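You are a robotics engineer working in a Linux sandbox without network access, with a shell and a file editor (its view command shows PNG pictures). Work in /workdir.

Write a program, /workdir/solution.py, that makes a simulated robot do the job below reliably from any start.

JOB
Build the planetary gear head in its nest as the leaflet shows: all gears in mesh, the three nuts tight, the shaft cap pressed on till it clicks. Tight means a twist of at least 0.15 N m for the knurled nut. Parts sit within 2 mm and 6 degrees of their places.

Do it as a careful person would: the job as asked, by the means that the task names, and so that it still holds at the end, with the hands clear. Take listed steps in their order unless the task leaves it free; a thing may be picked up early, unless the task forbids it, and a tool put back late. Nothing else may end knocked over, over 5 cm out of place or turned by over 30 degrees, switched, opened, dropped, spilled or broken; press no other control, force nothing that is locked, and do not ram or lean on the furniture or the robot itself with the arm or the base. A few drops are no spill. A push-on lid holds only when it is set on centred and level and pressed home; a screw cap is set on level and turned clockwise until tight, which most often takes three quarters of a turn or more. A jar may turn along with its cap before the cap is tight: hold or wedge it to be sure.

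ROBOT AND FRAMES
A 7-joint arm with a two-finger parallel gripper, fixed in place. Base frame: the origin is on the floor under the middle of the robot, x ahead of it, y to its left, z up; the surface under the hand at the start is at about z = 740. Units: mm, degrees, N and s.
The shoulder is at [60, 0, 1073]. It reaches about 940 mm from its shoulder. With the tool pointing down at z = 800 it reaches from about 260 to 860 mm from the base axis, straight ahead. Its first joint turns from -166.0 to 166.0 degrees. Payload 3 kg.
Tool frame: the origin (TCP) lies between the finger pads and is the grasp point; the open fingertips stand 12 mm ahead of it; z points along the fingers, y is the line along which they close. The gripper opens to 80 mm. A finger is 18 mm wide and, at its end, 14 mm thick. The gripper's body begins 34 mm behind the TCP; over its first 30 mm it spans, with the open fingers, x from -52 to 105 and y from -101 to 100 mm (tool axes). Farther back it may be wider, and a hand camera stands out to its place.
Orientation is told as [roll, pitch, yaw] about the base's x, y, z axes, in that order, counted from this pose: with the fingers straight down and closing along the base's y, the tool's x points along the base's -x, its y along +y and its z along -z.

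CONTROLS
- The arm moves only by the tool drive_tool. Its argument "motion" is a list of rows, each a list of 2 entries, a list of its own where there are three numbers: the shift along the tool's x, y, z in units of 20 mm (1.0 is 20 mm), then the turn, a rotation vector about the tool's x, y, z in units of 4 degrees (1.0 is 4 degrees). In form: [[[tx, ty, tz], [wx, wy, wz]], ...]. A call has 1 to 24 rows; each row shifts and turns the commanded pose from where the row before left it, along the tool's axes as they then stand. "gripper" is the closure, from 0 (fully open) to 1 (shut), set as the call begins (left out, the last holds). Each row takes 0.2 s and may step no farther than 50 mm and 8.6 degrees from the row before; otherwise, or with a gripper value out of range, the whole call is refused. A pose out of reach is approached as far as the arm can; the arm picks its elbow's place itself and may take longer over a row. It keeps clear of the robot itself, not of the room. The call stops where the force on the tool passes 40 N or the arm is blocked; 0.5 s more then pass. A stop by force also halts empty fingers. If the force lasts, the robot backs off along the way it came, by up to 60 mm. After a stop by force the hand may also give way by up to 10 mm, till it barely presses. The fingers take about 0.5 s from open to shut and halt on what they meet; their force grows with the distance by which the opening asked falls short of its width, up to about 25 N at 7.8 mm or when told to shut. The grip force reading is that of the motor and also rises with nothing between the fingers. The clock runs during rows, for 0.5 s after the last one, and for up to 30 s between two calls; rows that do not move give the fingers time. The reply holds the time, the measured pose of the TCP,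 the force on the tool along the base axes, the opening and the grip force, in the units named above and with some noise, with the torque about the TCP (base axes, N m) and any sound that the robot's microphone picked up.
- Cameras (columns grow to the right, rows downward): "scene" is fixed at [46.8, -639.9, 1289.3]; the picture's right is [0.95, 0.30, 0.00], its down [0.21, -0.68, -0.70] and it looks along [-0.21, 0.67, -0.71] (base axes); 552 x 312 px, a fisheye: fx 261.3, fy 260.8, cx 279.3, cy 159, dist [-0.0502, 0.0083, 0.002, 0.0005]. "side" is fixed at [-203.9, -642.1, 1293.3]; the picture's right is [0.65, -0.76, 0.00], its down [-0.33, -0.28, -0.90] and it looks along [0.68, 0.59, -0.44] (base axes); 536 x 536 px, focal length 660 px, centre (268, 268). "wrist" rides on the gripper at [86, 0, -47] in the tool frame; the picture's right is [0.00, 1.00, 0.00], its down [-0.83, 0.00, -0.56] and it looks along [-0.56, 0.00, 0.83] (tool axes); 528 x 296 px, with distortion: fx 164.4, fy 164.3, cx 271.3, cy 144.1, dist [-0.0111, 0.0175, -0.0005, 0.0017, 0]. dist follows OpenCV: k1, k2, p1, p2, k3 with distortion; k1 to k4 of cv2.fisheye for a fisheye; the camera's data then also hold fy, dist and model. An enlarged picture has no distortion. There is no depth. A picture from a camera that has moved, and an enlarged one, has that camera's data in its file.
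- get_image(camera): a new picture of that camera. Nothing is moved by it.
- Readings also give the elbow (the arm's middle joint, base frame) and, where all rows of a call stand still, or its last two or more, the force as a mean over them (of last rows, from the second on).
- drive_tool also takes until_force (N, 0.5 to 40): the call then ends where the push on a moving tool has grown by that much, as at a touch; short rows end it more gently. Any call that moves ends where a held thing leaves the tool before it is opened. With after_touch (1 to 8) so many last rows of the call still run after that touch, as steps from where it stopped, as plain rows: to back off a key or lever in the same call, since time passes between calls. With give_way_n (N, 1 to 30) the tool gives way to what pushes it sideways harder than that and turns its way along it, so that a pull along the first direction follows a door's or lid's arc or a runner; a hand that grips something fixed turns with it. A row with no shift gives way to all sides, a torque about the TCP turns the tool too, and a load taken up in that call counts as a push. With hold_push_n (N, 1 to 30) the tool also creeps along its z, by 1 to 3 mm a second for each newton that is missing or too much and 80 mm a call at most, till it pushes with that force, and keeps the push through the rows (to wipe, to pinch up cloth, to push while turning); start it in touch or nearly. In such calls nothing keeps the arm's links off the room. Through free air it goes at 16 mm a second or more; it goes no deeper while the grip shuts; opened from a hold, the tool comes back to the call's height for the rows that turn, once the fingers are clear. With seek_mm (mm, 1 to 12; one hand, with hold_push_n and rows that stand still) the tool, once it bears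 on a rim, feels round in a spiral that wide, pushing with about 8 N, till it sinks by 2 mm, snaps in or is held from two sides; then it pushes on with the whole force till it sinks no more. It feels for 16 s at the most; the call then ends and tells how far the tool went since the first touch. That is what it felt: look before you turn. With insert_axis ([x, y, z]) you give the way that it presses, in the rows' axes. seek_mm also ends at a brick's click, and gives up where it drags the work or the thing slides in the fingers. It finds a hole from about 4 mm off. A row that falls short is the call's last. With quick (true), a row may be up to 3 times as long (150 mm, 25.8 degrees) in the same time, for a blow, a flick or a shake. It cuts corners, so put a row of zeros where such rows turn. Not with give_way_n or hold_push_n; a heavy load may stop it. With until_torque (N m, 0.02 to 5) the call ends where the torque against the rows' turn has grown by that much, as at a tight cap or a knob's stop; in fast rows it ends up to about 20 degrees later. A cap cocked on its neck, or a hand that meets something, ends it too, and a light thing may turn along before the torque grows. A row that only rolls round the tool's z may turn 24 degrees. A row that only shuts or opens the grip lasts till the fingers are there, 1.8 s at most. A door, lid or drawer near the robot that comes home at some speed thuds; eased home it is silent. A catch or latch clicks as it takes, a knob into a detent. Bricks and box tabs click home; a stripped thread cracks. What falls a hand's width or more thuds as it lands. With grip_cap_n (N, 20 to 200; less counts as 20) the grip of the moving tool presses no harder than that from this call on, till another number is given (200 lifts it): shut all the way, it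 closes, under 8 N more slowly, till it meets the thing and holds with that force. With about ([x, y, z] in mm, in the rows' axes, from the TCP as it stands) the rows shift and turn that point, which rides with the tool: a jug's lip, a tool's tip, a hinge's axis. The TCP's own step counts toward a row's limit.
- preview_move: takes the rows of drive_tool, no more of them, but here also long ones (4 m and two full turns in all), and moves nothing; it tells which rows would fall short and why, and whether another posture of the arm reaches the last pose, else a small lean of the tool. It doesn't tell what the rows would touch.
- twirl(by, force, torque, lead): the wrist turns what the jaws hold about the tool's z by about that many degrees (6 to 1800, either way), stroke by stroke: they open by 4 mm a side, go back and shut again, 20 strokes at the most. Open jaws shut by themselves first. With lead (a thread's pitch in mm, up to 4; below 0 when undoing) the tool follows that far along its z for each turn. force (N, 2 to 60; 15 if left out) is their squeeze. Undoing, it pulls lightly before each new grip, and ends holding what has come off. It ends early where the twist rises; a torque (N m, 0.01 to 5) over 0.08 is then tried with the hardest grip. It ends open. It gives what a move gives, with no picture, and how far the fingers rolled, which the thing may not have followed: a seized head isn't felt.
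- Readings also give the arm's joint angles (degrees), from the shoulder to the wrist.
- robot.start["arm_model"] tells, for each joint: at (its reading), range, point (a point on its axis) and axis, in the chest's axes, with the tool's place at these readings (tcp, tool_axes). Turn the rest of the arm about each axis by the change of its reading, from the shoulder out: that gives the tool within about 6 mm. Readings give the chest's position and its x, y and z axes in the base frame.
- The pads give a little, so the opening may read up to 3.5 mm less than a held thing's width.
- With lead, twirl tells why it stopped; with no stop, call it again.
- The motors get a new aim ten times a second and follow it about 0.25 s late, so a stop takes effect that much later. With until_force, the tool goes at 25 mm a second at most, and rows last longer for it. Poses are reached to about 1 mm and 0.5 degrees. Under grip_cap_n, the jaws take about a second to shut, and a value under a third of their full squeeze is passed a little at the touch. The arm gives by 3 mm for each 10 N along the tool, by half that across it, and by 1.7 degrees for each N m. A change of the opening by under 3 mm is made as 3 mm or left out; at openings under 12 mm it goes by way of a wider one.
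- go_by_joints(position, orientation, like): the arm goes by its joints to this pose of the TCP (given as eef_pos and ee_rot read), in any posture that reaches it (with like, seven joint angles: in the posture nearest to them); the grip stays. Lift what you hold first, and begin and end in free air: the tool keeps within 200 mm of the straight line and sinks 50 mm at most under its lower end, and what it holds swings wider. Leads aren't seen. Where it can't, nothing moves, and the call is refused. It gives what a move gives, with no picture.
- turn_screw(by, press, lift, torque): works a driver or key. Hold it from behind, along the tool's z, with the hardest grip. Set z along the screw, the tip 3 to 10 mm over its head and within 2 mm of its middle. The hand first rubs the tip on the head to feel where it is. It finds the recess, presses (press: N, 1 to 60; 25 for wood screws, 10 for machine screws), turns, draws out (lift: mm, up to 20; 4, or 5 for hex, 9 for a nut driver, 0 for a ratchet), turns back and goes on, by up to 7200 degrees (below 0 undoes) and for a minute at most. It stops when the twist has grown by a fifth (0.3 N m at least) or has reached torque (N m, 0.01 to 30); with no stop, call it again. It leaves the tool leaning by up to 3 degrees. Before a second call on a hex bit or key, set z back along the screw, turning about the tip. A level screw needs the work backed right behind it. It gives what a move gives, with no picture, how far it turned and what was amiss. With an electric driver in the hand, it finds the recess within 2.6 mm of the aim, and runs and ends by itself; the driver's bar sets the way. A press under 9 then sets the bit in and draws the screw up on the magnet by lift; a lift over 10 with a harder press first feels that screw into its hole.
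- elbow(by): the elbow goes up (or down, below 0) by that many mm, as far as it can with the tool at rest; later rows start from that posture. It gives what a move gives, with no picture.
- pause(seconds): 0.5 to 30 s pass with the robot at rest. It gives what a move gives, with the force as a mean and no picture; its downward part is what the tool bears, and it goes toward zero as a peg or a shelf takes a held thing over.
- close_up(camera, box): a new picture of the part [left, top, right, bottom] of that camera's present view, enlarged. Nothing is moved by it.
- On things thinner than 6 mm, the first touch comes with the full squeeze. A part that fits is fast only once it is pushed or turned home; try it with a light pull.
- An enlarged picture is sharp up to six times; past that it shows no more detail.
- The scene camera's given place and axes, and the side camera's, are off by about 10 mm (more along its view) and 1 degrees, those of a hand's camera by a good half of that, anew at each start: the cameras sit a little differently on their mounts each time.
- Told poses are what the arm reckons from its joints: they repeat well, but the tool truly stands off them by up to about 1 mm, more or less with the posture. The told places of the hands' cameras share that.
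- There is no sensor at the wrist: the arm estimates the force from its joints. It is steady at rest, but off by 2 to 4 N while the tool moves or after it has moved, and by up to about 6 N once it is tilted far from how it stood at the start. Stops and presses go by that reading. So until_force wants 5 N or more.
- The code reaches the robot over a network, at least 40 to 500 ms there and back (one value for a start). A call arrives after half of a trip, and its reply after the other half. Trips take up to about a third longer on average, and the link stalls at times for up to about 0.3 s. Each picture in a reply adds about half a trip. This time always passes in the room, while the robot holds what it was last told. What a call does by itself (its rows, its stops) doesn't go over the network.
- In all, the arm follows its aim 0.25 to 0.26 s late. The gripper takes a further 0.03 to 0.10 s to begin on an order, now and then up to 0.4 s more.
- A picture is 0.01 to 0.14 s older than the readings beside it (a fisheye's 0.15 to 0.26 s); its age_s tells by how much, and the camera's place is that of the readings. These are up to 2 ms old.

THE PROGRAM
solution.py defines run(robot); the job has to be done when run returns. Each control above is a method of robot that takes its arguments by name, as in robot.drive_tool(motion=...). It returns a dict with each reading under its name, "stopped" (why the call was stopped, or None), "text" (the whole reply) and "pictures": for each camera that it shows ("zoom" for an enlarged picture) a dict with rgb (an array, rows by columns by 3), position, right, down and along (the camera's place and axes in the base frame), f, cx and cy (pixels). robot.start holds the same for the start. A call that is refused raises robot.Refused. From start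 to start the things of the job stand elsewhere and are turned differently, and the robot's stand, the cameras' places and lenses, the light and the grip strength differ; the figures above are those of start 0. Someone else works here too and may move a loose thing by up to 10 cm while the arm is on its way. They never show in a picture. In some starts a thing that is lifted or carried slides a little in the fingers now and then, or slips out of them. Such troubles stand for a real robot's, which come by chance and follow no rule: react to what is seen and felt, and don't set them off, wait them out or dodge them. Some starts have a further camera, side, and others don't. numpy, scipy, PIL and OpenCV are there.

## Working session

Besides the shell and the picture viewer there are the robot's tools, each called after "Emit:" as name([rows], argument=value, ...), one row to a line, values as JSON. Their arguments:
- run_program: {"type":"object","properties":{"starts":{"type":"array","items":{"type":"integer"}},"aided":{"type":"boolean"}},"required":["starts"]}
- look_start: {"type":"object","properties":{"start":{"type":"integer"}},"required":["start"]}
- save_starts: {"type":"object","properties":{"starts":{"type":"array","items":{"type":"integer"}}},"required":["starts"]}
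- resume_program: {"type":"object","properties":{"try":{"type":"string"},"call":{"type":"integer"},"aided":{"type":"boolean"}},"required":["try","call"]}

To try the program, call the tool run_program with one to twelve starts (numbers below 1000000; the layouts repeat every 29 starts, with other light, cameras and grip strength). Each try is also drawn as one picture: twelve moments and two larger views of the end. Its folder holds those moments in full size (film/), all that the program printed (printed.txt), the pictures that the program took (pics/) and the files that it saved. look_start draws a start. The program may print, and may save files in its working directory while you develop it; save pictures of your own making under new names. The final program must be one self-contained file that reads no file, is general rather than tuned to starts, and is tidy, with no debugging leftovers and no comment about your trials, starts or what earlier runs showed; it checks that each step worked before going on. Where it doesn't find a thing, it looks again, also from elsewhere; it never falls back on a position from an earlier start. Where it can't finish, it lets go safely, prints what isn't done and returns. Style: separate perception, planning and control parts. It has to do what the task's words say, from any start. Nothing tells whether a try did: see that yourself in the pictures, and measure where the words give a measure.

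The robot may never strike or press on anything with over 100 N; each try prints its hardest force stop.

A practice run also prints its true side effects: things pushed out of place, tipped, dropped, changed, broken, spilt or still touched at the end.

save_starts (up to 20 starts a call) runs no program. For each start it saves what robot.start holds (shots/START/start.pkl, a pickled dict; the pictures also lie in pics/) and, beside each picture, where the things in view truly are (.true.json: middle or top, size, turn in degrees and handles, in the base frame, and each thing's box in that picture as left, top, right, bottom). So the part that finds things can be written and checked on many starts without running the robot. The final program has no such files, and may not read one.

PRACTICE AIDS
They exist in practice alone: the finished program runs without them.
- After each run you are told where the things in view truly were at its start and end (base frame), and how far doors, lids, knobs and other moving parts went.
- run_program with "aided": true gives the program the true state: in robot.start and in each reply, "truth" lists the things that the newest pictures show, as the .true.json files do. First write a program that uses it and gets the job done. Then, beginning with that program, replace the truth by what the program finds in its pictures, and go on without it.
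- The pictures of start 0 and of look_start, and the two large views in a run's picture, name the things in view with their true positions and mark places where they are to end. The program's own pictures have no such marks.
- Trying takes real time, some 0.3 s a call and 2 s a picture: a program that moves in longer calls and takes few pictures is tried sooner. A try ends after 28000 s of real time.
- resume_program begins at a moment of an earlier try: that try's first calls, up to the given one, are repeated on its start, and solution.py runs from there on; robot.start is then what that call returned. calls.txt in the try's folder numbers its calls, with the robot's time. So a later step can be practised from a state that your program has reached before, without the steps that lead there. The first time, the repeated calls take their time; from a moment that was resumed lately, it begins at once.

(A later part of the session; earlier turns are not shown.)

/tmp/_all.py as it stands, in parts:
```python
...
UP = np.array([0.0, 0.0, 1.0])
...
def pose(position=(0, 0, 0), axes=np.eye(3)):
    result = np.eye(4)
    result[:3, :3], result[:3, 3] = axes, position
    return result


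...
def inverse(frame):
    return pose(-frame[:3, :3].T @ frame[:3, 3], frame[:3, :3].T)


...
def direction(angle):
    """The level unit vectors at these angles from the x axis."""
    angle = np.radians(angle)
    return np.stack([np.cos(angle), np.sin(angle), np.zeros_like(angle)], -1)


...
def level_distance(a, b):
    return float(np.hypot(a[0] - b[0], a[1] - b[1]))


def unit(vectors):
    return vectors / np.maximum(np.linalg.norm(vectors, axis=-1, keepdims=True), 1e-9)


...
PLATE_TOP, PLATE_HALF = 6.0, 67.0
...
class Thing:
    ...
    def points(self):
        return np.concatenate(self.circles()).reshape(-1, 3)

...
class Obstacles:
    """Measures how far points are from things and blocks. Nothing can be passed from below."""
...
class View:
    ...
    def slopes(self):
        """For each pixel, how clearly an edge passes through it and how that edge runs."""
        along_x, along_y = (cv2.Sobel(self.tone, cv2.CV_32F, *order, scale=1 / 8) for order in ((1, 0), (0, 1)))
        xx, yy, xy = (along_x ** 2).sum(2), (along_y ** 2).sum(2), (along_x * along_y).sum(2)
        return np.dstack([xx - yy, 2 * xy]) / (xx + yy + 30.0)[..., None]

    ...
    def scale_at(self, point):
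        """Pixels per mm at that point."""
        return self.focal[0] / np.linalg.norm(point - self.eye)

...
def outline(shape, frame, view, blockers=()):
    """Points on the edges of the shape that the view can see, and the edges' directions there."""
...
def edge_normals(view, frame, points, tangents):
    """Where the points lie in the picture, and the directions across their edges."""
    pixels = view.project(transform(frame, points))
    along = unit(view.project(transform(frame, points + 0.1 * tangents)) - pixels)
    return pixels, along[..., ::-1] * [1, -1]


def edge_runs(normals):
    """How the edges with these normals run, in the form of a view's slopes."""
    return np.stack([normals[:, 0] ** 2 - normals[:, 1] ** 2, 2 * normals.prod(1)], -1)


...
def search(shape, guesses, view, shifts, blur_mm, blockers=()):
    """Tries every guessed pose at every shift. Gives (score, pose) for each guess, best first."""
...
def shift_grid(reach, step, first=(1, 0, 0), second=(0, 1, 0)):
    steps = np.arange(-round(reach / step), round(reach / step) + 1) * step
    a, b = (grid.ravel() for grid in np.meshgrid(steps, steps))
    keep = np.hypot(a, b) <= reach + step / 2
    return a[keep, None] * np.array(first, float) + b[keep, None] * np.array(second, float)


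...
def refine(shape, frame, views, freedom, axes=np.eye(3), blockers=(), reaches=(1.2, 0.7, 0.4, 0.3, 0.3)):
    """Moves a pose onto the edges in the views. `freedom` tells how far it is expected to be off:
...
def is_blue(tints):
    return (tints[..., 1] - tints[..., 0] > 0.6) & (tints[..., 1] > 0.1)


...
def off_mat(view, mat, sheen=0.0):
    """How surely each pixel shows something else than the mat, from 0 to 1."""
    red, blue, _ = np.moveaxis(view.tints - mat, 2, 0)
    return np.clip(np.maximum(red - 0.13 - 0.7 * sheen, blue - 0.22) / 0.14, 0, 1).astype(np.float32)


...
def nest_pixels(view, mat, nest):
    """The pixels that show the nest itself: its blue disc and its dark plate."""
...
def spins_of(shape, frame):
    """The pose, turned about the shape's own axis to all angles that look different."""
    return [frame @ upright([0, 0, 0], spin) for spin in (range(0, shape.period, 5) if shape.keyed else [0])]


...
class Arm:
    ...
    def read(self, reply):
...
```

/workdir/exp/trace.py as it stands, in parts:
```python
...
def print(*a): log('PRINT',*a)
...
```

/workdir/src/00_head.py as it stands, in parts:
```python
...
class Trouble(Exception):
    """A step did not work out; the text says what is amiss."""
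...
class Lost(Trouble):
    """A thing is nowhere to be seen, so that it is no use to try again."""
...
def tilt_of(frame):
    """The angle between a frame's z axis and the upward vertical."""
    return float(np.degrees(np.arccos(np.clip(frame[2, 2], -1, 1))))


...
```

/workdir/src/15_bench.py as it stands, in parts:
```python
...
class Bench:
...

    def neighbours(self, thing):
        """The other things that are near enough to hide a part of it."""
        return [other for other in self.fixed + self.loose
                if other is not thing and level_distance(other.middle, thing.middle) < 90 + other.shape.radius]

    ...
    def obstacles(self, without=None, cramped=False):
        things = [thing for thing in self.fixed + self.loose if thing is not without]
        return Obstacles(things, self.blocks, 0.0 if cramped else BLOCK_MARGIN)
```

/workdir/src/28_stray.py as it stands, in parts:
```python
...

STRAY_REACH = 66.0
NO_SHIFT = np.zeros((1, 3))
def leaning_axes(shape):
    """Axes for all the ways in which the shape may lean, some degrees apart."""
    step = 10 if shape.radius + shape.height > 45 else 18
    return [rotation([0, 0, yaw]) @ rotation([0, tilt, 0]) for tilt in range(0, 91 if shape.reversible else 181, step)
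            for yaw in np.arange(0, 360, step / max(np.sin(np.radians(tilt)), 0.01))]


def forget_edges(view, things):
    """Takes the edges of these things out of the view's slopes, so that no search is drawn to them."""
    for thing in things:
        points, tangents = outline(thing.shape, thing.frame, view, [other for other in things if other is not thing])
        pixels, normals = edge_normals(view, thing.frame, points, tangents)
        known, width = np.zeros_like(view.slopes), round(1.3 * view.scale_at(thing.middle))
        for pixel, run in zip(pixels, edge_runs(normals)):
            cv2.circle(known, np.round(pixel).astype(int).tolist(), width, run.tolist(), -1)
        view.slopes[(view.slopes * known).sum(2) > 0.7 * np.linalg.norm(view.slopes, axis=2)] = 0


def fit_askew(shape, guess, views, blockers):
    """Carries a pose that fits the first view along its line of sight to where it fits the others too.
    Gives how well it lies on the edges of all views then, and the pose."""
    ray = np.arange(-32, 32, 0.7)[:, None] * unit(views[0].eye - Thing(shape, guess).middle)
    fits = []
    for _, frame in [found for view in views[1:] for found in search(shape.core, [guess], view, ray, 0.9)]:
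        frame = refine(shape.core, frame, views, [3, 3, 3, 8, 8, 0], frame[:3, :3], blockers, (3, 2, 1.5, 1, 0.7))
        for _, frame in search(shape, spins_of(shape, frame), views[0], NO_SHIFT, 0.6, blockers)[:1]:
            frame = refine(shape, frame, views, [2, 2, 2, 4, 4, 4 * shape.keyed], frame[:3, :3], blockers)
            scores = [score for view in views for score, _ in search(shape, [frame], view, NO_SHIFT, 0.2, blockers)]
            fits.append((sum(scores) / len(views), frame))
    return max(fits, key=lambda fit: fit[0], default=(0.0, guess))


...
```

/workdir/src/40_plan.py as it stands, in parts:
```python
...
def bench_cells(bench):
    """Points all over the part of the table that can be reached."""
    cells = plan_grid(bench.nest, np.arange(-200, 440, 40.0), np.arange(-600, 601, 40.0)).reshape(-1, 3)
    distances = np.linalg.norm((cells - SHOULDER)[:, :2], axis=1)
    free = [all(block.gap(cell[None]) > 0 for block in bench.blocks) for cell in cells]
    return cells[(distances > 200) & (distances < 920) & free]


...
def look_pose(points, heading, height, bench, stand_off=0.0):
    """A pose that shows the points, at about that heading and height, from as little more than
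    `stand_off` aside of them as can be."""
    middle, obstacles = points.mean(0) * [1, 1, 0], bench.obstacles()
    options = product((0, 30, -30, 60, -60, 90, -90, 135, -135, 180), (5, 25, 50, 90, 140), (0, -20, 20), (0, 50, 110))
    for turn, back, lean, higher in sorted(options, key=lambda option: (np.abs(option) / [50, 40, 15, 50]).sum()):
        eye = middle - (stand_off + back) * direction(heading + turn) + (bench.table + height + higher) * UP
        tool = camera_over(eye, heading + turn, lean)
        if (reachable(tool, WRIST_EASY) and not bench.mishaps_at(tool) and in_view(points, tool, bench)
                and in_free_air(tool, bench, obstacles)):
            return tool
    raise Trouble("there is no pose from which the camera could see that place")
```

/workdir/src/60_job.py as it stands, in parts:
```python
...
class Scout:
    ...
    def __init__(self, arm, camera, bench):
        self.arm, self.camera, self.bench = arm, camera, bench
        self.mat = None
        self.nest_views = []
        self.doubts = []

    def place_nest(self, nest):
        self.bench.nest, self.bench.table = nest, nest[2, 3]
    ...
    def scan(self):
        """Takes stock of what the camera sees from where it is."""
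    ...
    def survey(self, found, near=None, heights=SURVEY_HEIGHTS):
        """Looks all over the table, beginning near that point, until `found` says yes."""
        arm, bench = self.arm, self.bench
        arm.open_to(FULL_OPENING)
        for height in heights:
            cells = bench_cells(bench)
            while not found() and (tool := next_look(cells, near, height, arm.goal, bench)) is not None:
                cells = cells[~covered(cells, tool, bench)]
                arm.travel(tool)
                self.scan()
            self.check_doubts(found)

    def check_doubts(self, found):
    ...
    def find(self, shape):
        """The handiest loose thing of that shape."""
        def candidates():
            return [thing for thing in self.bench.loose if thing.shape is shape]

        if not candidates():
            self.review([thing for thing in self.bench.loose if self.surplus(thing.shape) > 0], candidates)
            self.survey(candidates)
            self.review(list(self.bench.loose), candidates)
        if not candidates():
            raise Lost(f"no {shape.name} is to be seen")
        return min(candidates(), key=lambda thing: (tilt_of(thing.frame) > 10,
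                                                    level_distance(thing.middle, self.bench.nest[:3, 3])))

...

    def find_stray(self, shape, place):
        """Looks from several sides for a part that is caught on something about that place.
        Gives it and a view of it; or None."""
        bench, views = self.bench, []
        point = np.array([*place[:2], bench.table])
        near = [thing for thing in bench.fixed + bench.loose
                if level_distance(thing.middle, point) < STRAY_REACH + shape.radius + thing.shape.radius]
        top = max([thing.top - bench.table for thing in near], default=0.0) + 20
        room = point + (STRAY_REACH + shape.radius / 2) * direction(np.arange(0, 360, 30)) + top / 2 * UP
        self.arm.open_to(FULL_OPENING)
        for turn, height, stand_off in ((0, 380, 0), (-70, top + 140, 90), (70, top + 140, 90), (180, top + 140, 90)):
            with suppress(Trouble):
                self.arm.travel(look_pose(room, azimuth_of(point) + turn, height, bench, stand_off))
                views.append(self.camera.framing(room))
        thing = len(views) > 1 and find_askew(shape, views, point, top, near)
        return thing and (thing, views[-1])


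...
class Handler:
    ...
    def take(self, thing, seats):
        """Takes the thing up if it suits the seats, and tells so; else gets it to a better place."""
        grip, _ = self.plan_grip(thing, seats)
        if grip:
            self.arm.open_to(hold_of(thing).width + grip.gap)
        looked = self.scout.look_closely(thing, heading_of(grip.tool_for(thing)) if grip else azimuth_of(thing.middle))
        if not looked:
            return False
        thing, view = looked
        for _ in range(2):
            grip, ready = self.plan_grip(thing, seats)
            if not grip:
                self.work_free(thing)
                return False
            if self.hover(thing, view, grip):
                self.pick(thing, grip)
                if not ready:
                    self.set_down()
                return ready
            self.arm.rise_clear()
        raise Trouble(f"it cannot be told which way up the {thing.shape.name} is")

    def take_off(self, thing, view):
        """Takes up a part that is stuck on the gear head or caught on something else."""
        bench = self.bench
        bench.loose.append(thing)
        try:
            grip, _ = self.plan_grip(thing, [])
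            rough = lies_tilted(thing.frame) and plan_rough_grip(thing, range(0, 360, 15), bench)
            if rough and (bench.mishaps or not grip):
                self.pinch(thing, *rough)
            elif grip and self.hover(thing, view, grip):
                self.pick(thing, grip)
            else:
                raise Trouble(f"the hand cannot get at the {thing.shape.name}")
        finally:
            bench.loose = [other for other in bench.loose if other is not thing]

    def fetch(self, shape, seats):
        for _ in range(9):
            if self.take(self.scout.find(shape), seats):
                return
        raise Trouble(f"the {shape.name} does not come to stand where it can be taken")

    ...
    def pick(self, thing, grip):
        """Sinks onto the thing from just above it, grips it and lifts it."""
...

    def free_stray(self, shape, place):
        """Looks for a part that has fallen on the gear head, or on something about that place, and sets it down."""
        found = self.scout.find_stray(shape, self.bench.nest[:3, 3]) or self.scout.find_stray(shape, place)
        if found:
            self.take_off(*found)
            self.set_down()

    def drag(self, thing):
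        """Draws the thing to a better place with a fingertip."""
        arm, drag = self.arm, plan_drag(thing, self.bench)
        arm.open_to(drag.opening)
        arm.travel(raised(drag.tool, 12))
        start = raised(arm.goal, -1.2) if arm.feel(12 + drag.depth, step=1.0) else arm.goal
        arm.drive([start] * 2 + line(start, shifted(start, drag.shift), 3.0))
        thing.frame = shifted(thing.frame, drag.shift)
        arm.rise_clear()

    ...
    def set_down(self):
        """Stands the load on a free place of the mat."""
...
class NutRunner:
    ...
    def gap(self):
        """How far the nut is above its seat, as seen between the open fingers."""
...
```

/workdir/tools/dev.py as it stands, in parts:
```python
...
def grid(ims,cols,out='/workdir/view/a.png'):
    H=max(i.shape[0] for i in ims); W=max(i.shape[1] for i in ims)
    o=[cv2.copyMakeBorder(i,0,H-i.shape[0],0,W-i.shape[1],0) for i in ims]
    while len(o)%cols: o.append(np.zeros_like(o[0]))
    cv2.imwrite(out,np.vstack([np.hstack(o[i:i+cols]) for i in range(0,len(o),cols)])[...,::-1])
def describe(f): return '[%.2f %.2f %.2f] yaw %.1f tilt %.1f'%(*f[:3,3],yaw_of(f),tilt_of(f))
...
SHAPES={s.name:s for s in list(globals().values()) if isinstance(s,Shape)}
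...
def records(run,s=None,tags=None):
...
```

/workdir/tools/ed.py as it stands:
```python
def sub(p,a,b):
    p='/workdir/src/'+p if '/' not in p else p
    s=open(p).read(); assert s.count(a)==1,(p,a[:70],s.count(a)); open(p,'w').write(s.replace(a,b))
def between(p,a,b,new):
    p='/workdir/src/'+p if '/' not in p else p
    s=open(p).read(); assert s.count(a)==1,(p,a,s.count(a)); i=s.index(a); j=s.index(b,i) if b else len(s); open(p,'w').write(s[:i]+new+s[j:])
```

```bash
cd /workdir; python3 - <<'E'
exec(open('/workdir/tools/ed.py').read())
between('28_stray.py','def fit_askew(',None,'''def forget_plate(view, mat, nest):
    """Takes the edges between the nest's dark plate and the mat out of the view's slopes."""
    other = (off_mat(view, mat) > 0.5) & ~(nest_pixels(view, mat, nest) & ~is_blue(view.tints))
    other = ndimage.binary_opening(other, iterations=2)
    view.slopes[~ndimage.binary_dilation(other, iterations=5) & nest_pixels(view, mat, nest)] = 0


def is_possible(thing, bench):
    """Whether the thing reaches neither into the table nor into the nest."""
    return thing.floor > bench.table - 2.5 and Obstacles(bench.fixed[:1]).gap(thing.points()) > -2.5


def fit_askew(shape, guess, views, blockers):
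    """Carries a pose that fits the first view along its line of sight to where it fits the others too.
    Gives such poses, each with how well it lies on the edges of all views."""
    ray = np.arange(-32, 32, 0.7)[:, None] * unit(views[0].eye - Thing(shape, guess).middle)
    for _, frame in [found for view in views[1:] for found in search(shape.core, [guess], view, ray, 0.9)]:
        frame = refine(shape.core, frame, views, [3, 3, 3, 8, 8, 0], frame[:3, :3], blockers, (3, 2, 1.5, 1, 0.7))
        for _, frame in search(shape, spins_of(shape, frame), views[0], NO_SHIFT, 0.6, blockers)[:1]:
            frame = refine(shape, frame, views, [2, 2, 2, 4, 4, 4 * shape.keyed], frame[:3, :3], blockers)
            scores = [score for view in views for score, _ in search(shape, [frame], view, NO_SHIFT, 0.2, blockers)]
            yield sum(scores) / len(views), Thing(shape, frame)


def find_askew(shape, views, point, top, others, bench):
    """A part of that shape that is caught in any pose on the other things, up to `top` above a point of the table;
    or None. The first view is from far above, so that the part's height matters little in it."""
    for view in views:
        forget_edges(view, others)
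    heights = np.arange(12, top + 10, 22 if shape.radius > 20 else 40)
    guesses = [pose(point + height * UP - shape.height / 2 * axes[:, 2], axes)
               for axes, height in product(leaning_axes(shape), heights)]
    found = search(shape.core, guesses, views[0], shift_grid(STRAY_REACH, 1 + shape.radius / 50), 0.9)
    fits = [fit for _, guess in found[:30] for fit in fit_askew(shape, guess, views, others)]
    score, thing = max((fit for fit in fits if is_possible(fit[1], bench)), key=lambda fit: fit[0], default=(0, None))
    return thing if score > STRAY_AGREEMENT else None
''')
sub('28_stray.py','STRAY_REACH = 66.0','STRAY_REACH, STRAY_AGREEMENT = 66.0, 0.45')
sub('60_job.py','find_askew(shape, views, point, top, near)','find_askew(shape, views, point, top, near, bench)')
E
cat > tools/ask2.py <<'E'
exec(open('/workdir/tools/dev.py').read())
STRAY_AGREEMENT=0
PICK={1:[27,31],9:[48,74],10:[42],12:[45,233,237],16:[56,68],18:[101,172,184],19:[65],20:[93,145,161],25:[121,163,202,214]}
half=int(sys.argv[1]); plate=len(sys.argv)>2; k=0
for s in PICK:
    for r in records(42,s,['askew']):
        if r.shot not in PICK[s]: continue
        k+=1
        if k%2!=half: continue
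        name,point,top,frame,T=r.extra; sh=SHAPES[name]; b=r.bench; t=time.time()
        near=[x for x in b.fixed+b.loose if level_distance(x.middle,point)<STRAY_REACH+sh.radius+x.shape.radius]
        if plate:
            for v in r.views: forget_plate(v,r.mat,b.nest)
        th=find_askew(sh,r.views,point,top,near,b)
        if th is None: print(s,r.shot,name,None); continue
        sc=[ (search(sh,[th.frame],v,NO_SHIFT,0.2,near) or [(0,)])[0][0] for v in r.views]
        print(s,r.shot,name,describe(inverse(b.base)@th.frame),'floor %.0f'%(th.floor-b.table),'sc %.2f'%np.mean(sc),np.round(sc,2),'%.0fs'%(time.time()-t),flush=True)
E
export OMP_NUM_THREADS=1; python3 tools/ask2.py 0 > /tmp/a0 2>&1 & python3 tools/ask2.py 1 > /tmp/a1 2>&1; wait; sort -n /tmp/a0 /tmp/a1
```

```text
Still running in the background as job /tmp/bash_jobs.1000/57421c9fa241 (pid 15746).
```

```bash
cd /workdir; grep -v -E '^    \.|^  shot|^   #|tips' runs/042_start6/out.txt | tail -48 | cut -c1-170
```

```text
  patches 1
  identify scan [475.32 271.53] -> None
  patches 1
  identify scan [492.82 285.99] -> None
  patches 1
  identify scan [1157.71  285.06] -> None
  patches 0
  patches 0
  patches 1
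  identify scan [488.23 278.88] -> None
  patches 1
  identify scan [497.35 279.04] -> None
  patches 1
  identify scan [499.24 275.56] -> None
> look_closely tall ring gear [281.97 614.27 740.20] yaw 113.5 tilt 0.0 70.13
  identify look_closely [284.71 619.94] -> tall ring gear [281.32 614.30 740.20] yaw 113.6 tilt 0.0
> look_closely stage carrier [378.61 214.73 740.20] yaw 60.7 tilt 0.0 33.98
  identify look_closely [381.54 216.06] -> stage carrier [378.86 214.78 740.20] yaw -179.3 tilt 0.0
> look_closely nylon planet gear [499.62 433.46 740.20] yaw -0.0 tilt 0.0 44.60
  identify look_closely [500.03 433.52] -> nylon planet gear [499.20 433.57 740.20] yaw -0.0 tilt 0.0
> look_closely nylon planet gear [540.70 168.02 740.20] yaw -0.0 tilt 0.0 19.27
  identify look_closely [541.   167.94] -> nylon planet gear [541.14 168.73 740.20] yaw -0.0 tilt 0.0
> look_closely steel planet gear [393.76 553.14 740.20] yaw -0.0 tilt 0.0 58.89
  identify look_closely [394.02 553.29] -> steel planet gear [393.33 553.06 740.20] yaw -0.0 tilt 0.0
> look_closely knurled nut [424.90 126.26 740.20] yaw -0.0 tilt 0.0 19.09
  identify look_closely [425.28 126.19] -> knurled nut [425.35 126.53 740.20] yaw 0.0 tilt 0.0
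> look_closely knurled nut [426.44 284.00 740.20] yaw 0.0 tilt 0.0 37.78
  identify look_closely [426.86 284.08] -> knurled nut [426.57 284.29 740.20] yaw 0.0 tilt 0.0
> look_closely short ring gear [541.07 331.48 740.20] yaw 2.9 tilt 0.0 34.57
  identify look_closely [544.09 333.29] -> short ring gear [541.11 331.38 740.20] yaw 3.0 tilt 0.0
> look_closely input flange [541.28 21.05 740.20] yaw 10.8 tilt 0.0 2.50
  identify look_closely [544.59  20.94] -> input flange [541.29 20.68 740.20] yaw 10.7 tilt 0.0
> look_closely nylon planet gear [607.17 189.58 740.20] yaw -0.0 tilt 0.0 19.11
  identify look_closely [607.46 189.51] -> nylon planet gear [606.68 189.44 740.20] yaw -0.0 tilt 0.0
> look_closely knurled nut [573.83 428.90 740.20] yaw 0.0 tilt 0.0 39.85
  identify look_closely [575.06 429.69] -> knurled nut [573.10 428.67 740.20] yaw 0.0 tilt 0.0
> look_closely shaft cap [790.05 332.70 740.20] yaw 0.0 tilt 0.0 24.50
  identify look_closely [791.69 334.75] -> shaft cap [789.34 332.30 740.20] yaw -0.0 tilt 0.0
> look_closely bearing [37.98 762.51 740.20] yaw 0.0 tilt 0.0 91.65
  identify look_closely [ 37.75 762.59] -> bearing [37.82 762.30 740.20] yaw -0.0 tilt 0.0
> look_closely steel planet gear [112.23 623.37 740.20] yaw -0.0 tilt 0.0 85.21
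  identify look_closely [112.39 623.6 ] -> steel planet gear [112.39 623.68 740.20] yaw -0.0 tilt 0.0
> look_closely steel planet gear [68.49 489.74 740.20] yaw -0.0 tilt 0.0 89.01
  identify look_closely [ 68.63 490.  ] -> steel planet gear [69.00 489.87 740.20] yaw -0.0 tilt 0.0
> look_closely input pinion [739.32 -1.09 740.20] yaw -0.0 tilt 0.0 -0.09
  identify look_closely [740.51  -2.02] -> input pinion [738.99 -0.34 740.20] yaw -0.0 tilt 0.0
PRINT Stopped: no output carrier is to be seen. Not built in: output carrier, tall ring gear, steel planet gear, steel planet gear, steel planet gear, stage carrier, shor
END real 1898 cpu 347
```

```bash
cd /workdir; grep -v -E '^    \.|^  shot|^   #|tips' runs/042_start22/out.txt | tail -30 | cut -c1-170;  cat /tmp/a0 /tmp/a1
```

```text
> recover input flange/0 test drop
> survey fn [367.2 400.2 900.4] (320.00)
  patches 1
  identify scan [449.71 518.81] -> input flange [450.22 518.00 740.70] yaw 29.6 tilt 0.0
  plan (grip(30.0, 0.0) lean 0 gap 10, True) heading 60
> look_closely input flange [450.22 518.00 740.70] yaw 29.6 tilt 0.0 59.56
! look_closely there is no pose from which the camera could see that place
PRINT Trying again, as there is no pose from which the camera could see that place.
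> recover input flange/0 there is no pose from which the camera could see that place
  plan (grip(30.0, 0.0) lean 0 gap 10, True) heading 60
> look_closely input flange [450.22 518.00 740.70] yaw 29.6 tilt 0.0 59.56
! look_closely there is no pose from which the camera could see that place
PRINT Trying again, as there is no pose from which the camera could see that place.
> recover input flange/0 there is no pose from which the camera could see that place
  plan (grip(30.0, 0.0) lean 0 gap 10, True) heading 60
> look_closely input flange [450.22 518.00 740.70] yaw 29.6 tilt 0.0 59.56
! look_closely there is no pose from which the camera could see that place
PRINT Trying again, as there is no pose from which the camera could see that place.
> recover input flange/0 there is no pose from which the camera could see that place
  plan (grip(30.0, 0.0) lean 0 gap 10, True) heading 60
> look_closely input flange [450.22 518.00 740.70] yaw 29.6 tilt 0.0 59.56
! look_closely there is no pose from which the camera could see that place
PRINT Trying again, as there is no pose from which the camera could see that place.
> recover input flange/0 there is no pose from which the camera could see that place
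  plan (grip(30.0, 0.0) lean 0 gap 10, True) heading 60
> look_closely input flange [450.22 518.00 740.70] yaw 29.6 tilt 0.0 59.56
! look_closely there is no pose from which the camera could see that place
PRINT Trying again, as there is no pose from which the camera could see that place.
PRINT Stopped: the input flange did not go in. Not built in: input flange, knurled nut, knurled nut, knurled nut, bearing, shaft cap.
END real 1357 cpu 138
1 31 output flange [-5.96 -26.85 57.62] yaw 33.4 tilt 98.1 floor 42 sc 0.02 [ 0.12  0.01 -0.   -0.03] 145s
9 74 steel planet gear [-15.21 -6.99 27.50] yaw 129.8 tilt 0.7 floor 61 sc 0.71 [0.82 0.61 0.69 0.7 ] 36s
12 45 steel planet gear [20.44 29.78 38.70] yaw 0.0 tilt 2.7 floor 72 sc 0.66 [0.71 0.63 0.68 0.62] 35s
12 237 steel planet gear [-54.40 10.23 -13.92] yaw 176.1 tilt 86.4 floor 9 sc 0.36 [0.74 0.3  0.39 0.02] 37s
16 68 steel planet gear [-66.66 -6.01 -4.11] yaw -179.8 tilt 93.7 floor 18 sc 0.42 [0.84 0.34 0.34 0.16] 38s
18 172 nylon planet gear [-54.27 -10.18 -19.09] yaw -172.3 tilt 85.3 floor 4 sc 0.51 [0.65 0.72 0.68 0.  ] 47s
19 65 nylon planet gear [0.15 4.19 45.10] yaw 71.9 tilt 3.7 floor 78 sc 0.72 [0.8  0.61 0.72 0.77] 48s
20 145 knurled nut [0.51 2.75 71.89] yaw 111.2 tilt 164.0 floor 88 sc 0.33 [0.48 0.37 0.2  0.27] 72s
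25 121 knurled nut [1.60 -17.07 76.31] yaw 45.2 tilt 2.9 floor 110 sc 0.73 [0.74 0.69 0.75 0.76] 85s
1 27 output flange [-60.52 5.59 48.75] yaw 134.0 tilt 89.4 floor 35 sc 0.12 [0.24 0.04 0.03 0.19] 148s
9 48 tall ring gear [-15.28 -12.35 51.26] yaw 136.9 tilt 40.4 floor 61 sc 0.55 [0.47 0.66 0.54 0.53] 243s
```

```bash
cd /workdir; kill -- -$(cat /tmp/bash_jobs.1000/57421c9fa241/pid); sort -n /tmp/a0 /tmp/a1 | tail -12; cat > /tmp/v.py <<'E'
exec(open('/workdir/tools/dev.py').read())
ims=[]
for s,shot in ((18,172),(9,48),(20,93)):
    for r in records(42,s,['askew']):
        if r.shot!=shot: continue
        name,point,top,frame,T=r.extra; b=r.bench
        for v in r.views[:2]:
            forget_edges(v,b.fixed); forget_plate(v,r.mat,b.nest)
            ims.append(v.rgb); m=np.clip(np.linalg.norm(v.slopes,axis=2)*255,0,255).astype(np.uint8); ims.append(np.dstack([m]*3))
grid(ims,4)
E
python3 /tmp/v.py
```

```text
1 27 output flange [-60.52 5.59 48.75] yaw 134.0 tilt 89.4 floor 35 sc 0.12 [0.24 0.04 0.03 0.19] 148s
1 31 output flange [-5.96 -26.85 57.62] yaw 33.4 tilt 98.1 floor 42 sc 0.02 [ 0.12  0.01 -0.   -0.03] 145s
9 48 tall ring gear [-15.28 -12.35 51.26] yaw 136.9 tilt 40.4 floor 61 sc 0.55 [0.47 0.66 0.54 0.53] 243s
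9 74 steel planet gear [-15.21 -6.99 27.50] yaw 129.8 tilt 0.7 floor 61 sc 0.71 [0.82 0.61 0.69 0.7 ] 36s
10 42 tall ring gear [25.42 8.94 52.10] yaw -116.3 tilt 41.9 floor 61 sc 0.61 [0.62 0.66 0.58 0.56] 213s
12 237 steel planet gear [-54.40 10.23 -13.92] yaw 176.1 tilt 86.4 floor 9 sc 0.36 [0.74 0.3  0.39 0.02] 37s
12 45 steel planet gear [20.44 29.78 38.70] yaw 0.0 tilt 2.7 floor 72 sc 0.66 [0.71 0.63 0.68 0.62] 35s
16 68 steel planet gear [-66.66 -6.01 -4.11] yaw -179.8 tilt 93.7 floor 18 sc 0.42 [0.84 0.34 0.34 0.16] 38s
18 172 nylon planet gear [-54.27 -10.18 -19.09] yaw -172.3 tilt 85.3 floor 4 sc 0.51 [0.65 0.72 0.68 0.  ] 47s
19 65 nylon planet gear [0.15 4.19 45.10] yaw 71.9 tilt 3.7 floor 78 sc 0.72 [0.8  0.61 0.72 0.77] 48s
20 145 knurled nut [0.51 2.75 71.89] yaw 111.2 tilt 164.0 floor 88 sc 0.33 [0.48 0.37 0.2  0.27] 72s
25 121 knurled nut [1.60 -17.07 76.31] yaw 45.2 tilt 2.9 floor 110 sc 0.73 [0.74 0.69 0.75 0.76] 85s
```

View /workdir/view/a.png

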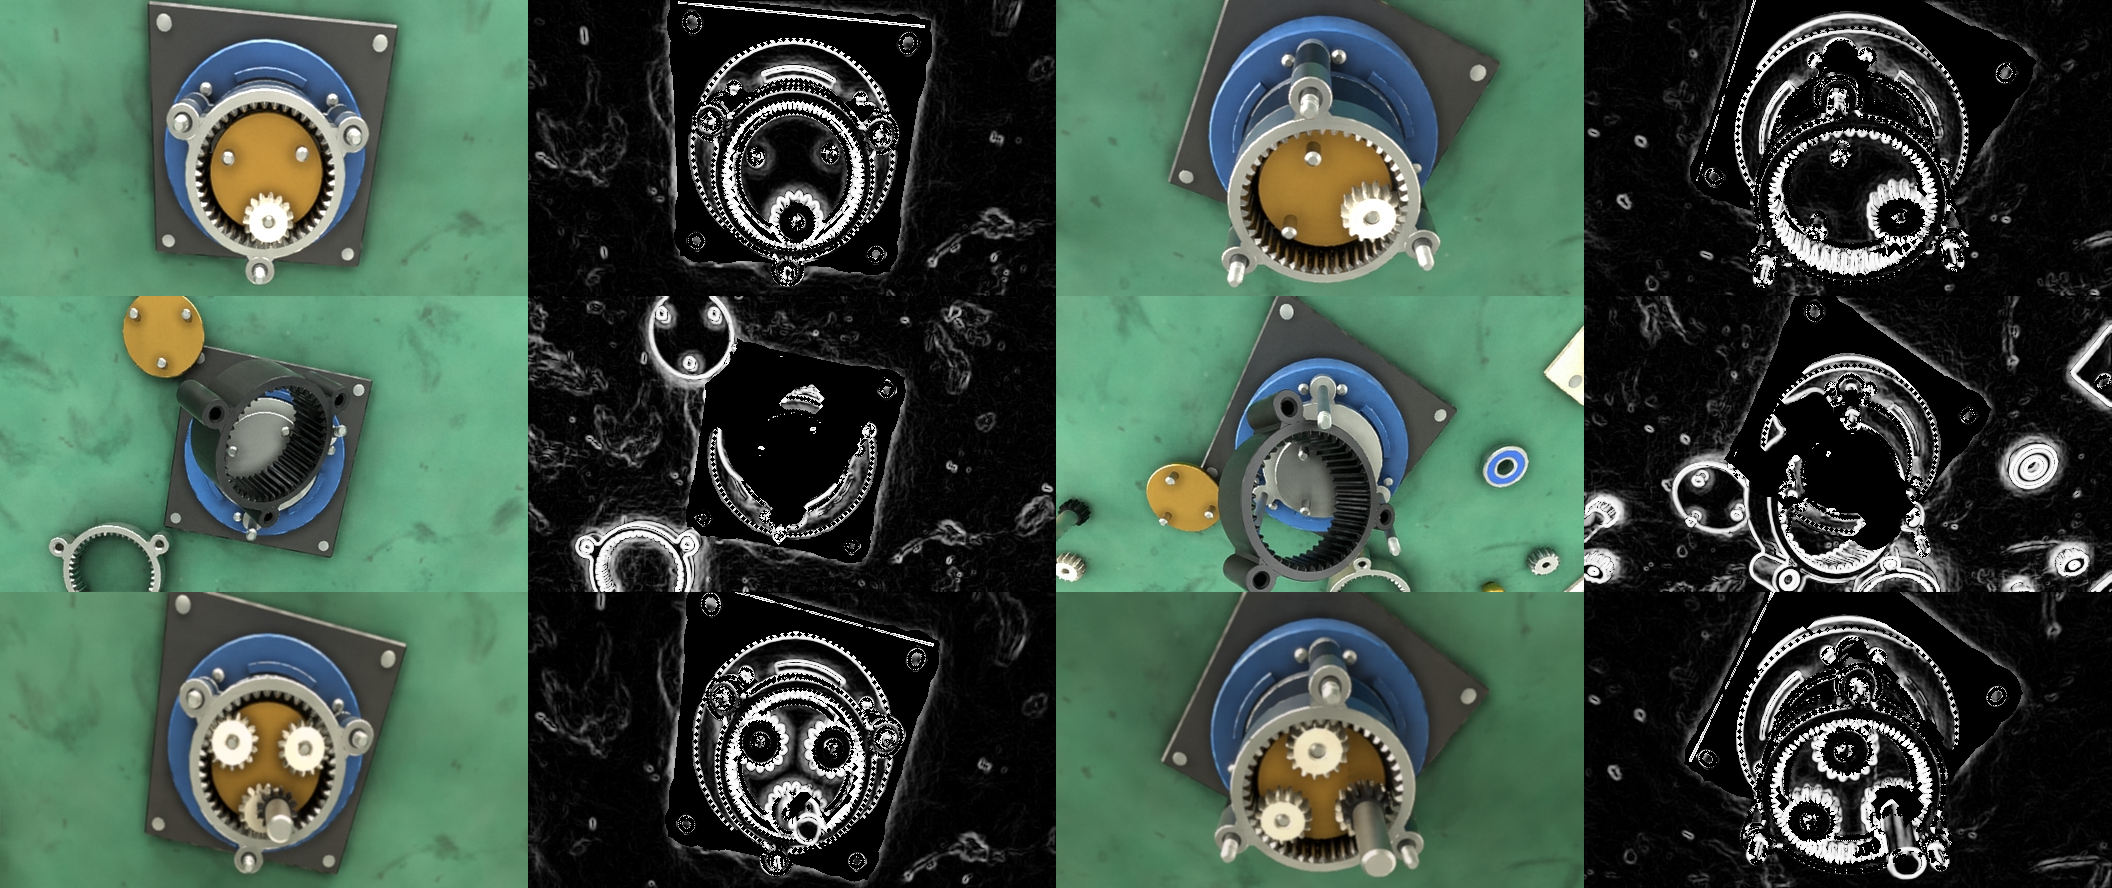

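```bash
cd /workdir; python3 - <<'E'
exec(open('/workdir/tools/ed.py').read())
between('28_stray.py','def forget_edges(','def is_possible(','''def plate_edges():
    """Points on the sides of the nest's square plate, and the directions of its edges there."""
    sides, along, heights = np.array(list(product(range(0, 360, 90), np.arange(-PLATE_HALF, PLATE_HALF, 1.5),
                                                  (0, PLATE_TOP / 2, PLATE_TOP)))).T
    tangents = direction(sides + 90)
    return PLATE_HALF * direction(sides) + along[:, None] * tangents + heights[:, None] * UP, tangents


def forget_edges(view, things, nest):
    """Takes the edges of the things and of the nest's plate out of the view's slopes, so that they draw no search."""
    edges = [(thing.frame, 1.3, *outline(thing.shape, thing.frame, view, [other for other in things if other is not thing]))
             for thing in things] + [(nest, 2.0, *plate_edges())]
    for frame, width, points, tangents in edges:
        pixels, normals = edge_normals(view, frame, points, tangents)
        known, radius = np.zeros_like(view.slopes), round(width * view.scale_at(frame[:3, 3]))
        for pixel, run in zip(np.clip(pixels, -2000, 3000), edge_runs(normals)):
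            cv2.circle(known, np.round(pixel).astype(int).tolist(), radius, run.tolist(), -1)
        view.slopes[(view.slopes * known).sum(2) > 0.7 * np.linalg.norm(view.slopes, axis=2)] = 0


''')
sub('28_stray.py','forget_edges(view, others)','forget_edges(view, others, bench.nest)')
E
sed -i 's/forget_edges(v,b.fixed); forget_plate(v,r.mat,b.nest)/forget_edges(v,b.fixed,b.nest)/' /tmp/v.py; python3 /tmp/v.py
```

```text
(no output)
```

View /workdir/view/a.png

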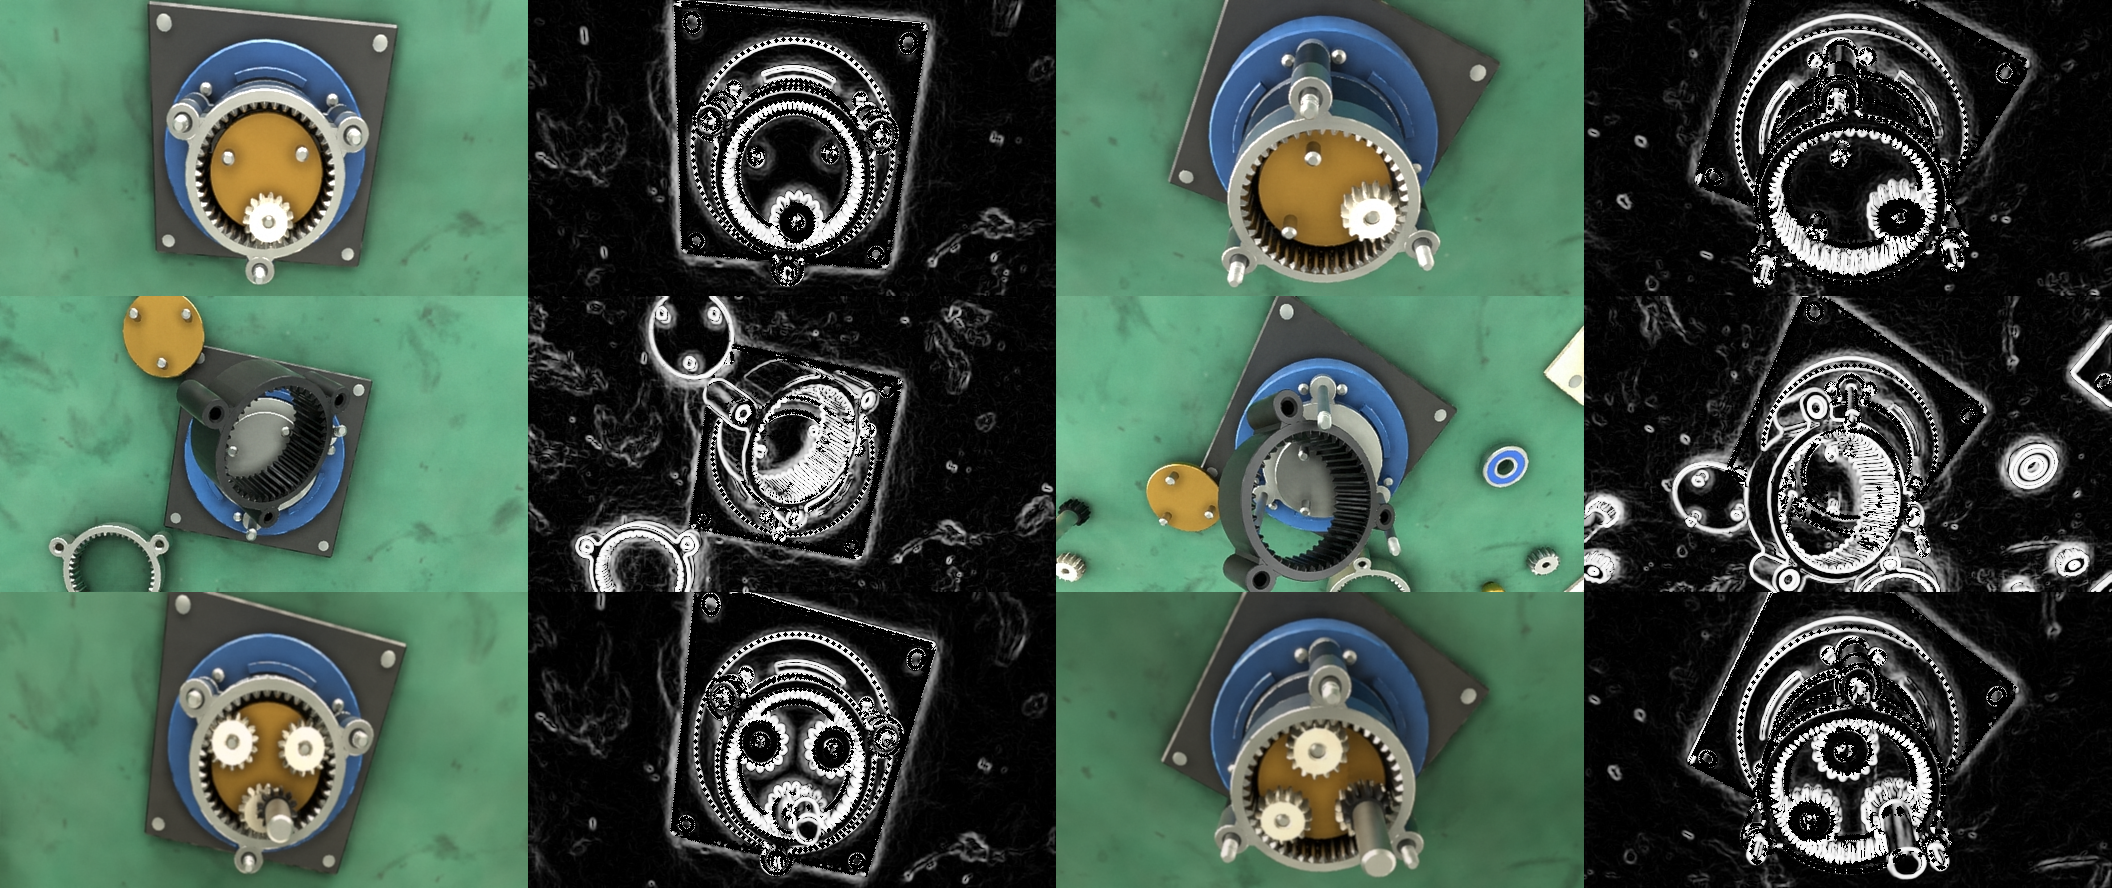

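```bash
cd /workdir; sed -i 's/^PICK=.*/PICK={12:[233,237],16:[56,68],18:[172,184],20:[93,161],25:[163,202,214]}/' tools/ask2.py; export OMP_NUM_THREADS=1; (python3 tools/ask2.py 0 > /tmp/a0 2>&1 & python3 tools/ask2.py 1 > /tmp/a1 2>&1 &) ; grep -v -E '^    \.|^  shot|^   #|tips|patches' runs/042_start6/out.txt | grep -A40 "DROP output carrier" | cut -c1-170
```

```text
DROP output carrier [ 14.33 -12.26]
PRINT Trying again, as test drop.
> recover output carrier/0 test drop
> survey fn [375.7 351.3 913.6] (320.00)
  identify scan [503.49 273.57] -> output carrier [499.98 279.30 804.10] yaw 161.0 tilt 180.0
  plan (grip(252.0, -2.0) lean -47 gap 10, False) heading 53
> look_closely output carrier [499.98 279.30 804.10] yaw 161.0 tilt 180.0 53.00
  identify look_closely [504.89 284.01] -> None
> survey fn [499.98 279.3  772.15] (320.00)
  identify scan [490.26 279.7 ] -> None
  identify scan [476.16 277.89] -> None
  identify scan [512.89 272.4 ] -> None
  identify scan [475.29 278.75] -> None
  identify scan [498.34 275.43] -> None
  identify scan [488.28 258.5 ] -> None
  identify scan [499.48 277.42] -> None
> survey fn
  identify scan [494.79 271.91] -> None
  identify scan [501.43 279.87] -> None
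  identify scan [472.42 273.44] -> None
  identify scan [498.21 278.58] -> None
  identify scan [503.22 268.05] -> None
  identify scan [508.02 277.84] -> None
  identify scan [480.16 261.14] -> None
  identify scan [484.19 285.34] -> None
  identify scan [496.85 279.68] -> None
  identify scan [502.33 271.37] -> None
  identify scan [472.41 292.94] -> None
  identify scan [475.32 271.53] -> None
  identify scan [492.82 285.99] -> None
  identify scan [1157.71  285.06] -> None
  identify scan [488.23 278.88] -> None
  identify scan [497.35 279.04] -> None
  identify scan [499.24 275.56] -> None
> look_closely tall ring gear [281.97 614.27 740.20] yaw 113.5 tilt 0.0 70.13
  identify look_closely [284.71 619.94] -> tall ring gear [281.32 614.30 740.20] yaw 113.6 tilt 0.0
> look_closely stage carrier [378.61 214.73 740.20] yaw 60.7 tilt 0.0 33.98
  identify look_closely [381.54 216.06] -> stage carrier [378.86 214.78 740.20] yaw -179.3 tilt 0.0
> look_closely nylon planet gear [499.62 433.46 740.20] yaw -0.0 tilt 0.0 44.60
  identify look_closely [500.03 433.52] -> nylon planet gear [499.20 433.57 740.20] yaw -0.0 tilt 0.0
> look_closely nylon planet gear [540.70 168.02 740.20] yaw -0.0 tilt 0.0 19.27
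```

```bash
cd /workdir; python3 - <<'E'
exec(open('/workdir/tools/ed.py').read())
sub('28_stray.py','''    edges = [(thing.frame, 1.3, *outline(thing.shape, thing.frame, view, [other for other in things if other is not thing]))
             for thing in things] + [(nest, 2.0, *plate_edges())]
''','''    edges = [(nest, 2.0, *plate_edges())]
    for thing in things:
        others = [other for other in things if other is not thing]
        edges.append((thing.frame, 1.3, *outline(thing.shape, thing.frame, view, others)))
''')
sub('15_bench.py','''    def neighbours(self, thing):''','''    def outside_blocks(self, points):
        return points[[all(block.gap(point[None]) > 0 for block in self.blocks) for point in points]]

    def neighbours(self, thing):''')
sub('40_plan.py','''    free = [all(block.gap(cell[None]) > 0 for block in bench.blocks) for cell in cells]
    return cells[(distances > 200) & (distances < 920) & free]''','''    return bench.outside_blocks(cells[(distances > 200) & (distances < 920)])''')
sub('40_plan.py','''    middle, obstacles = points.mean(0) * [1, 1, 0], bench.obstacles()
''','''    middle, points, obstacles = points.mean(0) * [1, 1, 0], bench.outside_blocks(points), bench.obstacles()
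''')
sub('60_job.py','''        self.doubts = []

    def place_nest''','''        self.doubts = []    # places where something could not be made out
        self.riddles = []   # those that the last round over the table has left

    def place_nest''')
sub('60_job.py','''                    self.scan()
        self.doubts = []
''','''                    self.scan()
        self.riddles, self.doubts = doubts + self.doubts, []
''')
sub('60_job.py','''        """The handiest loose thing of that shape."""''','''        """The handiest loose thing of that shape; or None."""''')
sub('60_job.py','''        if not candidates():
            raise Lost(f"no {shape.name} is to be seen")
        return min(candidates(), key=lambda thing: (tilt_of(thing.frame) > 10,
                                                    level_distance(thing.middle, self.bench.nest[:3, 3])))
''','''        return min(candidates(), default=None,
                   key=lambda thing: (tilt_of(thing.frame) > 10, level_distance(thing.middle, self.bench.nest[:3, 3])))
''')
sub('60_job.py','''    def find_stray(self, shape, place):''','''    def stray_places(self, last):
        """Where a part may be caught that was last at that place: there, on the gear head, or where
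        something could not be made out. The nearest come first."""
        def distance(point):
            return level_distance(point, last)

        places = [self.bench.nest[:3, 3]]
        for point in sorted(self.riddles, key=distance):
            place = np.mean([other for other in self.riddles if level_distance(other, point) < 45], axis=0)
            if len(places) < 4 and all(level_distance(place, other) > 45 for other in places):
                places.append(place)
        return sorted(places, key=distance) + [last] * (min(map(distance, places)) > 45)

    def find_stray(self, shape, place):''')
sub('60_job.py','''        """Takes up a part that is stuck on the gear head or caught on something else."""''','''        """Takes up a part that is stuck on the gear head or caught on something else; or else draws it free."""''')
sub('60_job.py','''                self.pick(thing, grip)
            else:
                raise Trouble(f"the hand cannot get at''','''                self.pick(thing, grip)
            elif thing.floor < bench.table + PLATE_TOP + 2:
                self.drag(thing)
            else:
                raise Trouble(f"the hand cannot get at''')
sub('60_job.py','''        for _ in range(9):
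            if self.take(self.scout.find(shape), seats):
                return
''','''        last = self.bench.nest[:3, 3]
        for _ in range(9):
            thing = self.scout.find(shape)
            if thing and self.take(thing, seats):
                return
            if thing:
                last = thing.middle
            elif not self.free_stray(shape, last):
                raise Lost(f"no {shape.name} is to be seen")
''')
between('60_job.py','    def free_stray(','    def drag(','''    def free_stray(self, shape, last):
        """Looks for a part that is caught on something, and gets it onto the mat. Tells whether there was one."""
        for place in self.scout.stray_places(last):
            found = self.scout.find_stray(shape, place)
            if found:
                self.take_off(*found)
                if self.arm.load:
                    self.set_down()
                return True
        return False

''')
E
sort -n /tmp/a0 /tmp/a1; cat src/00_head.py | sed -n 1,60p
```

```text
12 233 steel planet gear [10.00 -69.24 38.62] yaw -176.5 tilt 40.8 floor 67 sc 0.17 [0.63 0.   0.05 0.  ] 39s
12 237 steel planet gear [-38.97 1.09 36.71] yaw -1.0 tilt 88.6 floor 59 sc 0.21 [0.38 0.26 0.16 0.05] 40s
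"""Builds the planetary gear head in its nest, in the order of the leaflet.

The file has five parts: geometry, the shapes of the parts, perception, planning and control;
the job at its end ties them together. Units are mm, degrees and N. Poses are 4 x 4 matrices.
"""
import re
from contextlib import suppress
from dataclasses import dataclass, field, replace
from functools import cache, cached_property
from itertools import product

import cv2
import numpy as np
from scipy import ndimage
from scipy.optimize import least_squares
from scipy.spatial.transform import Rotation


class Trouble(Exception):
    """A step did not work out; the text says what is amiss."""


class Dropped(Trouble):
    """The part has slipped out of the fingers."""


class Lost(Trouble):
    """A thing is nowhere to be seen, so that it is no use to try again."""


# ======================================================================================
# Geometry
# ======================================================================================

TOOL_DOWN = np.diag([-1.0, 1.0, -1.0])
UP = np.array([0.0, 0.0, 1.0])


def rotation(vector):
    """The matrix of a rotation vector in degrees."""
    return cv2.Rodrigues(np.radians(np.asarray(vector, float)))[0]


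def rotation_vector(matrix):
    return Rotation.from_matrix(matrix).as_rotvec(degrees=True)


def pose(position=(0, 0, 0), axes=np.eye(3)):
    result = np.eye(4)
    result[:3, :3], result[:3, 3] = axes, position
    return result


def upright(position, yaw=0.0):
    return pose(position, rotation([0, 0, yaw]))


def tool_pose(position, heading, lean=0.0):
    """The tool with its camera looking along `heading`, the fingers leaning that way by `lean`."""
    return pose(position, rotation([0, 0, heading]) @ rotation([0, -lean, 0]) @ TOOL_DOWN)
```

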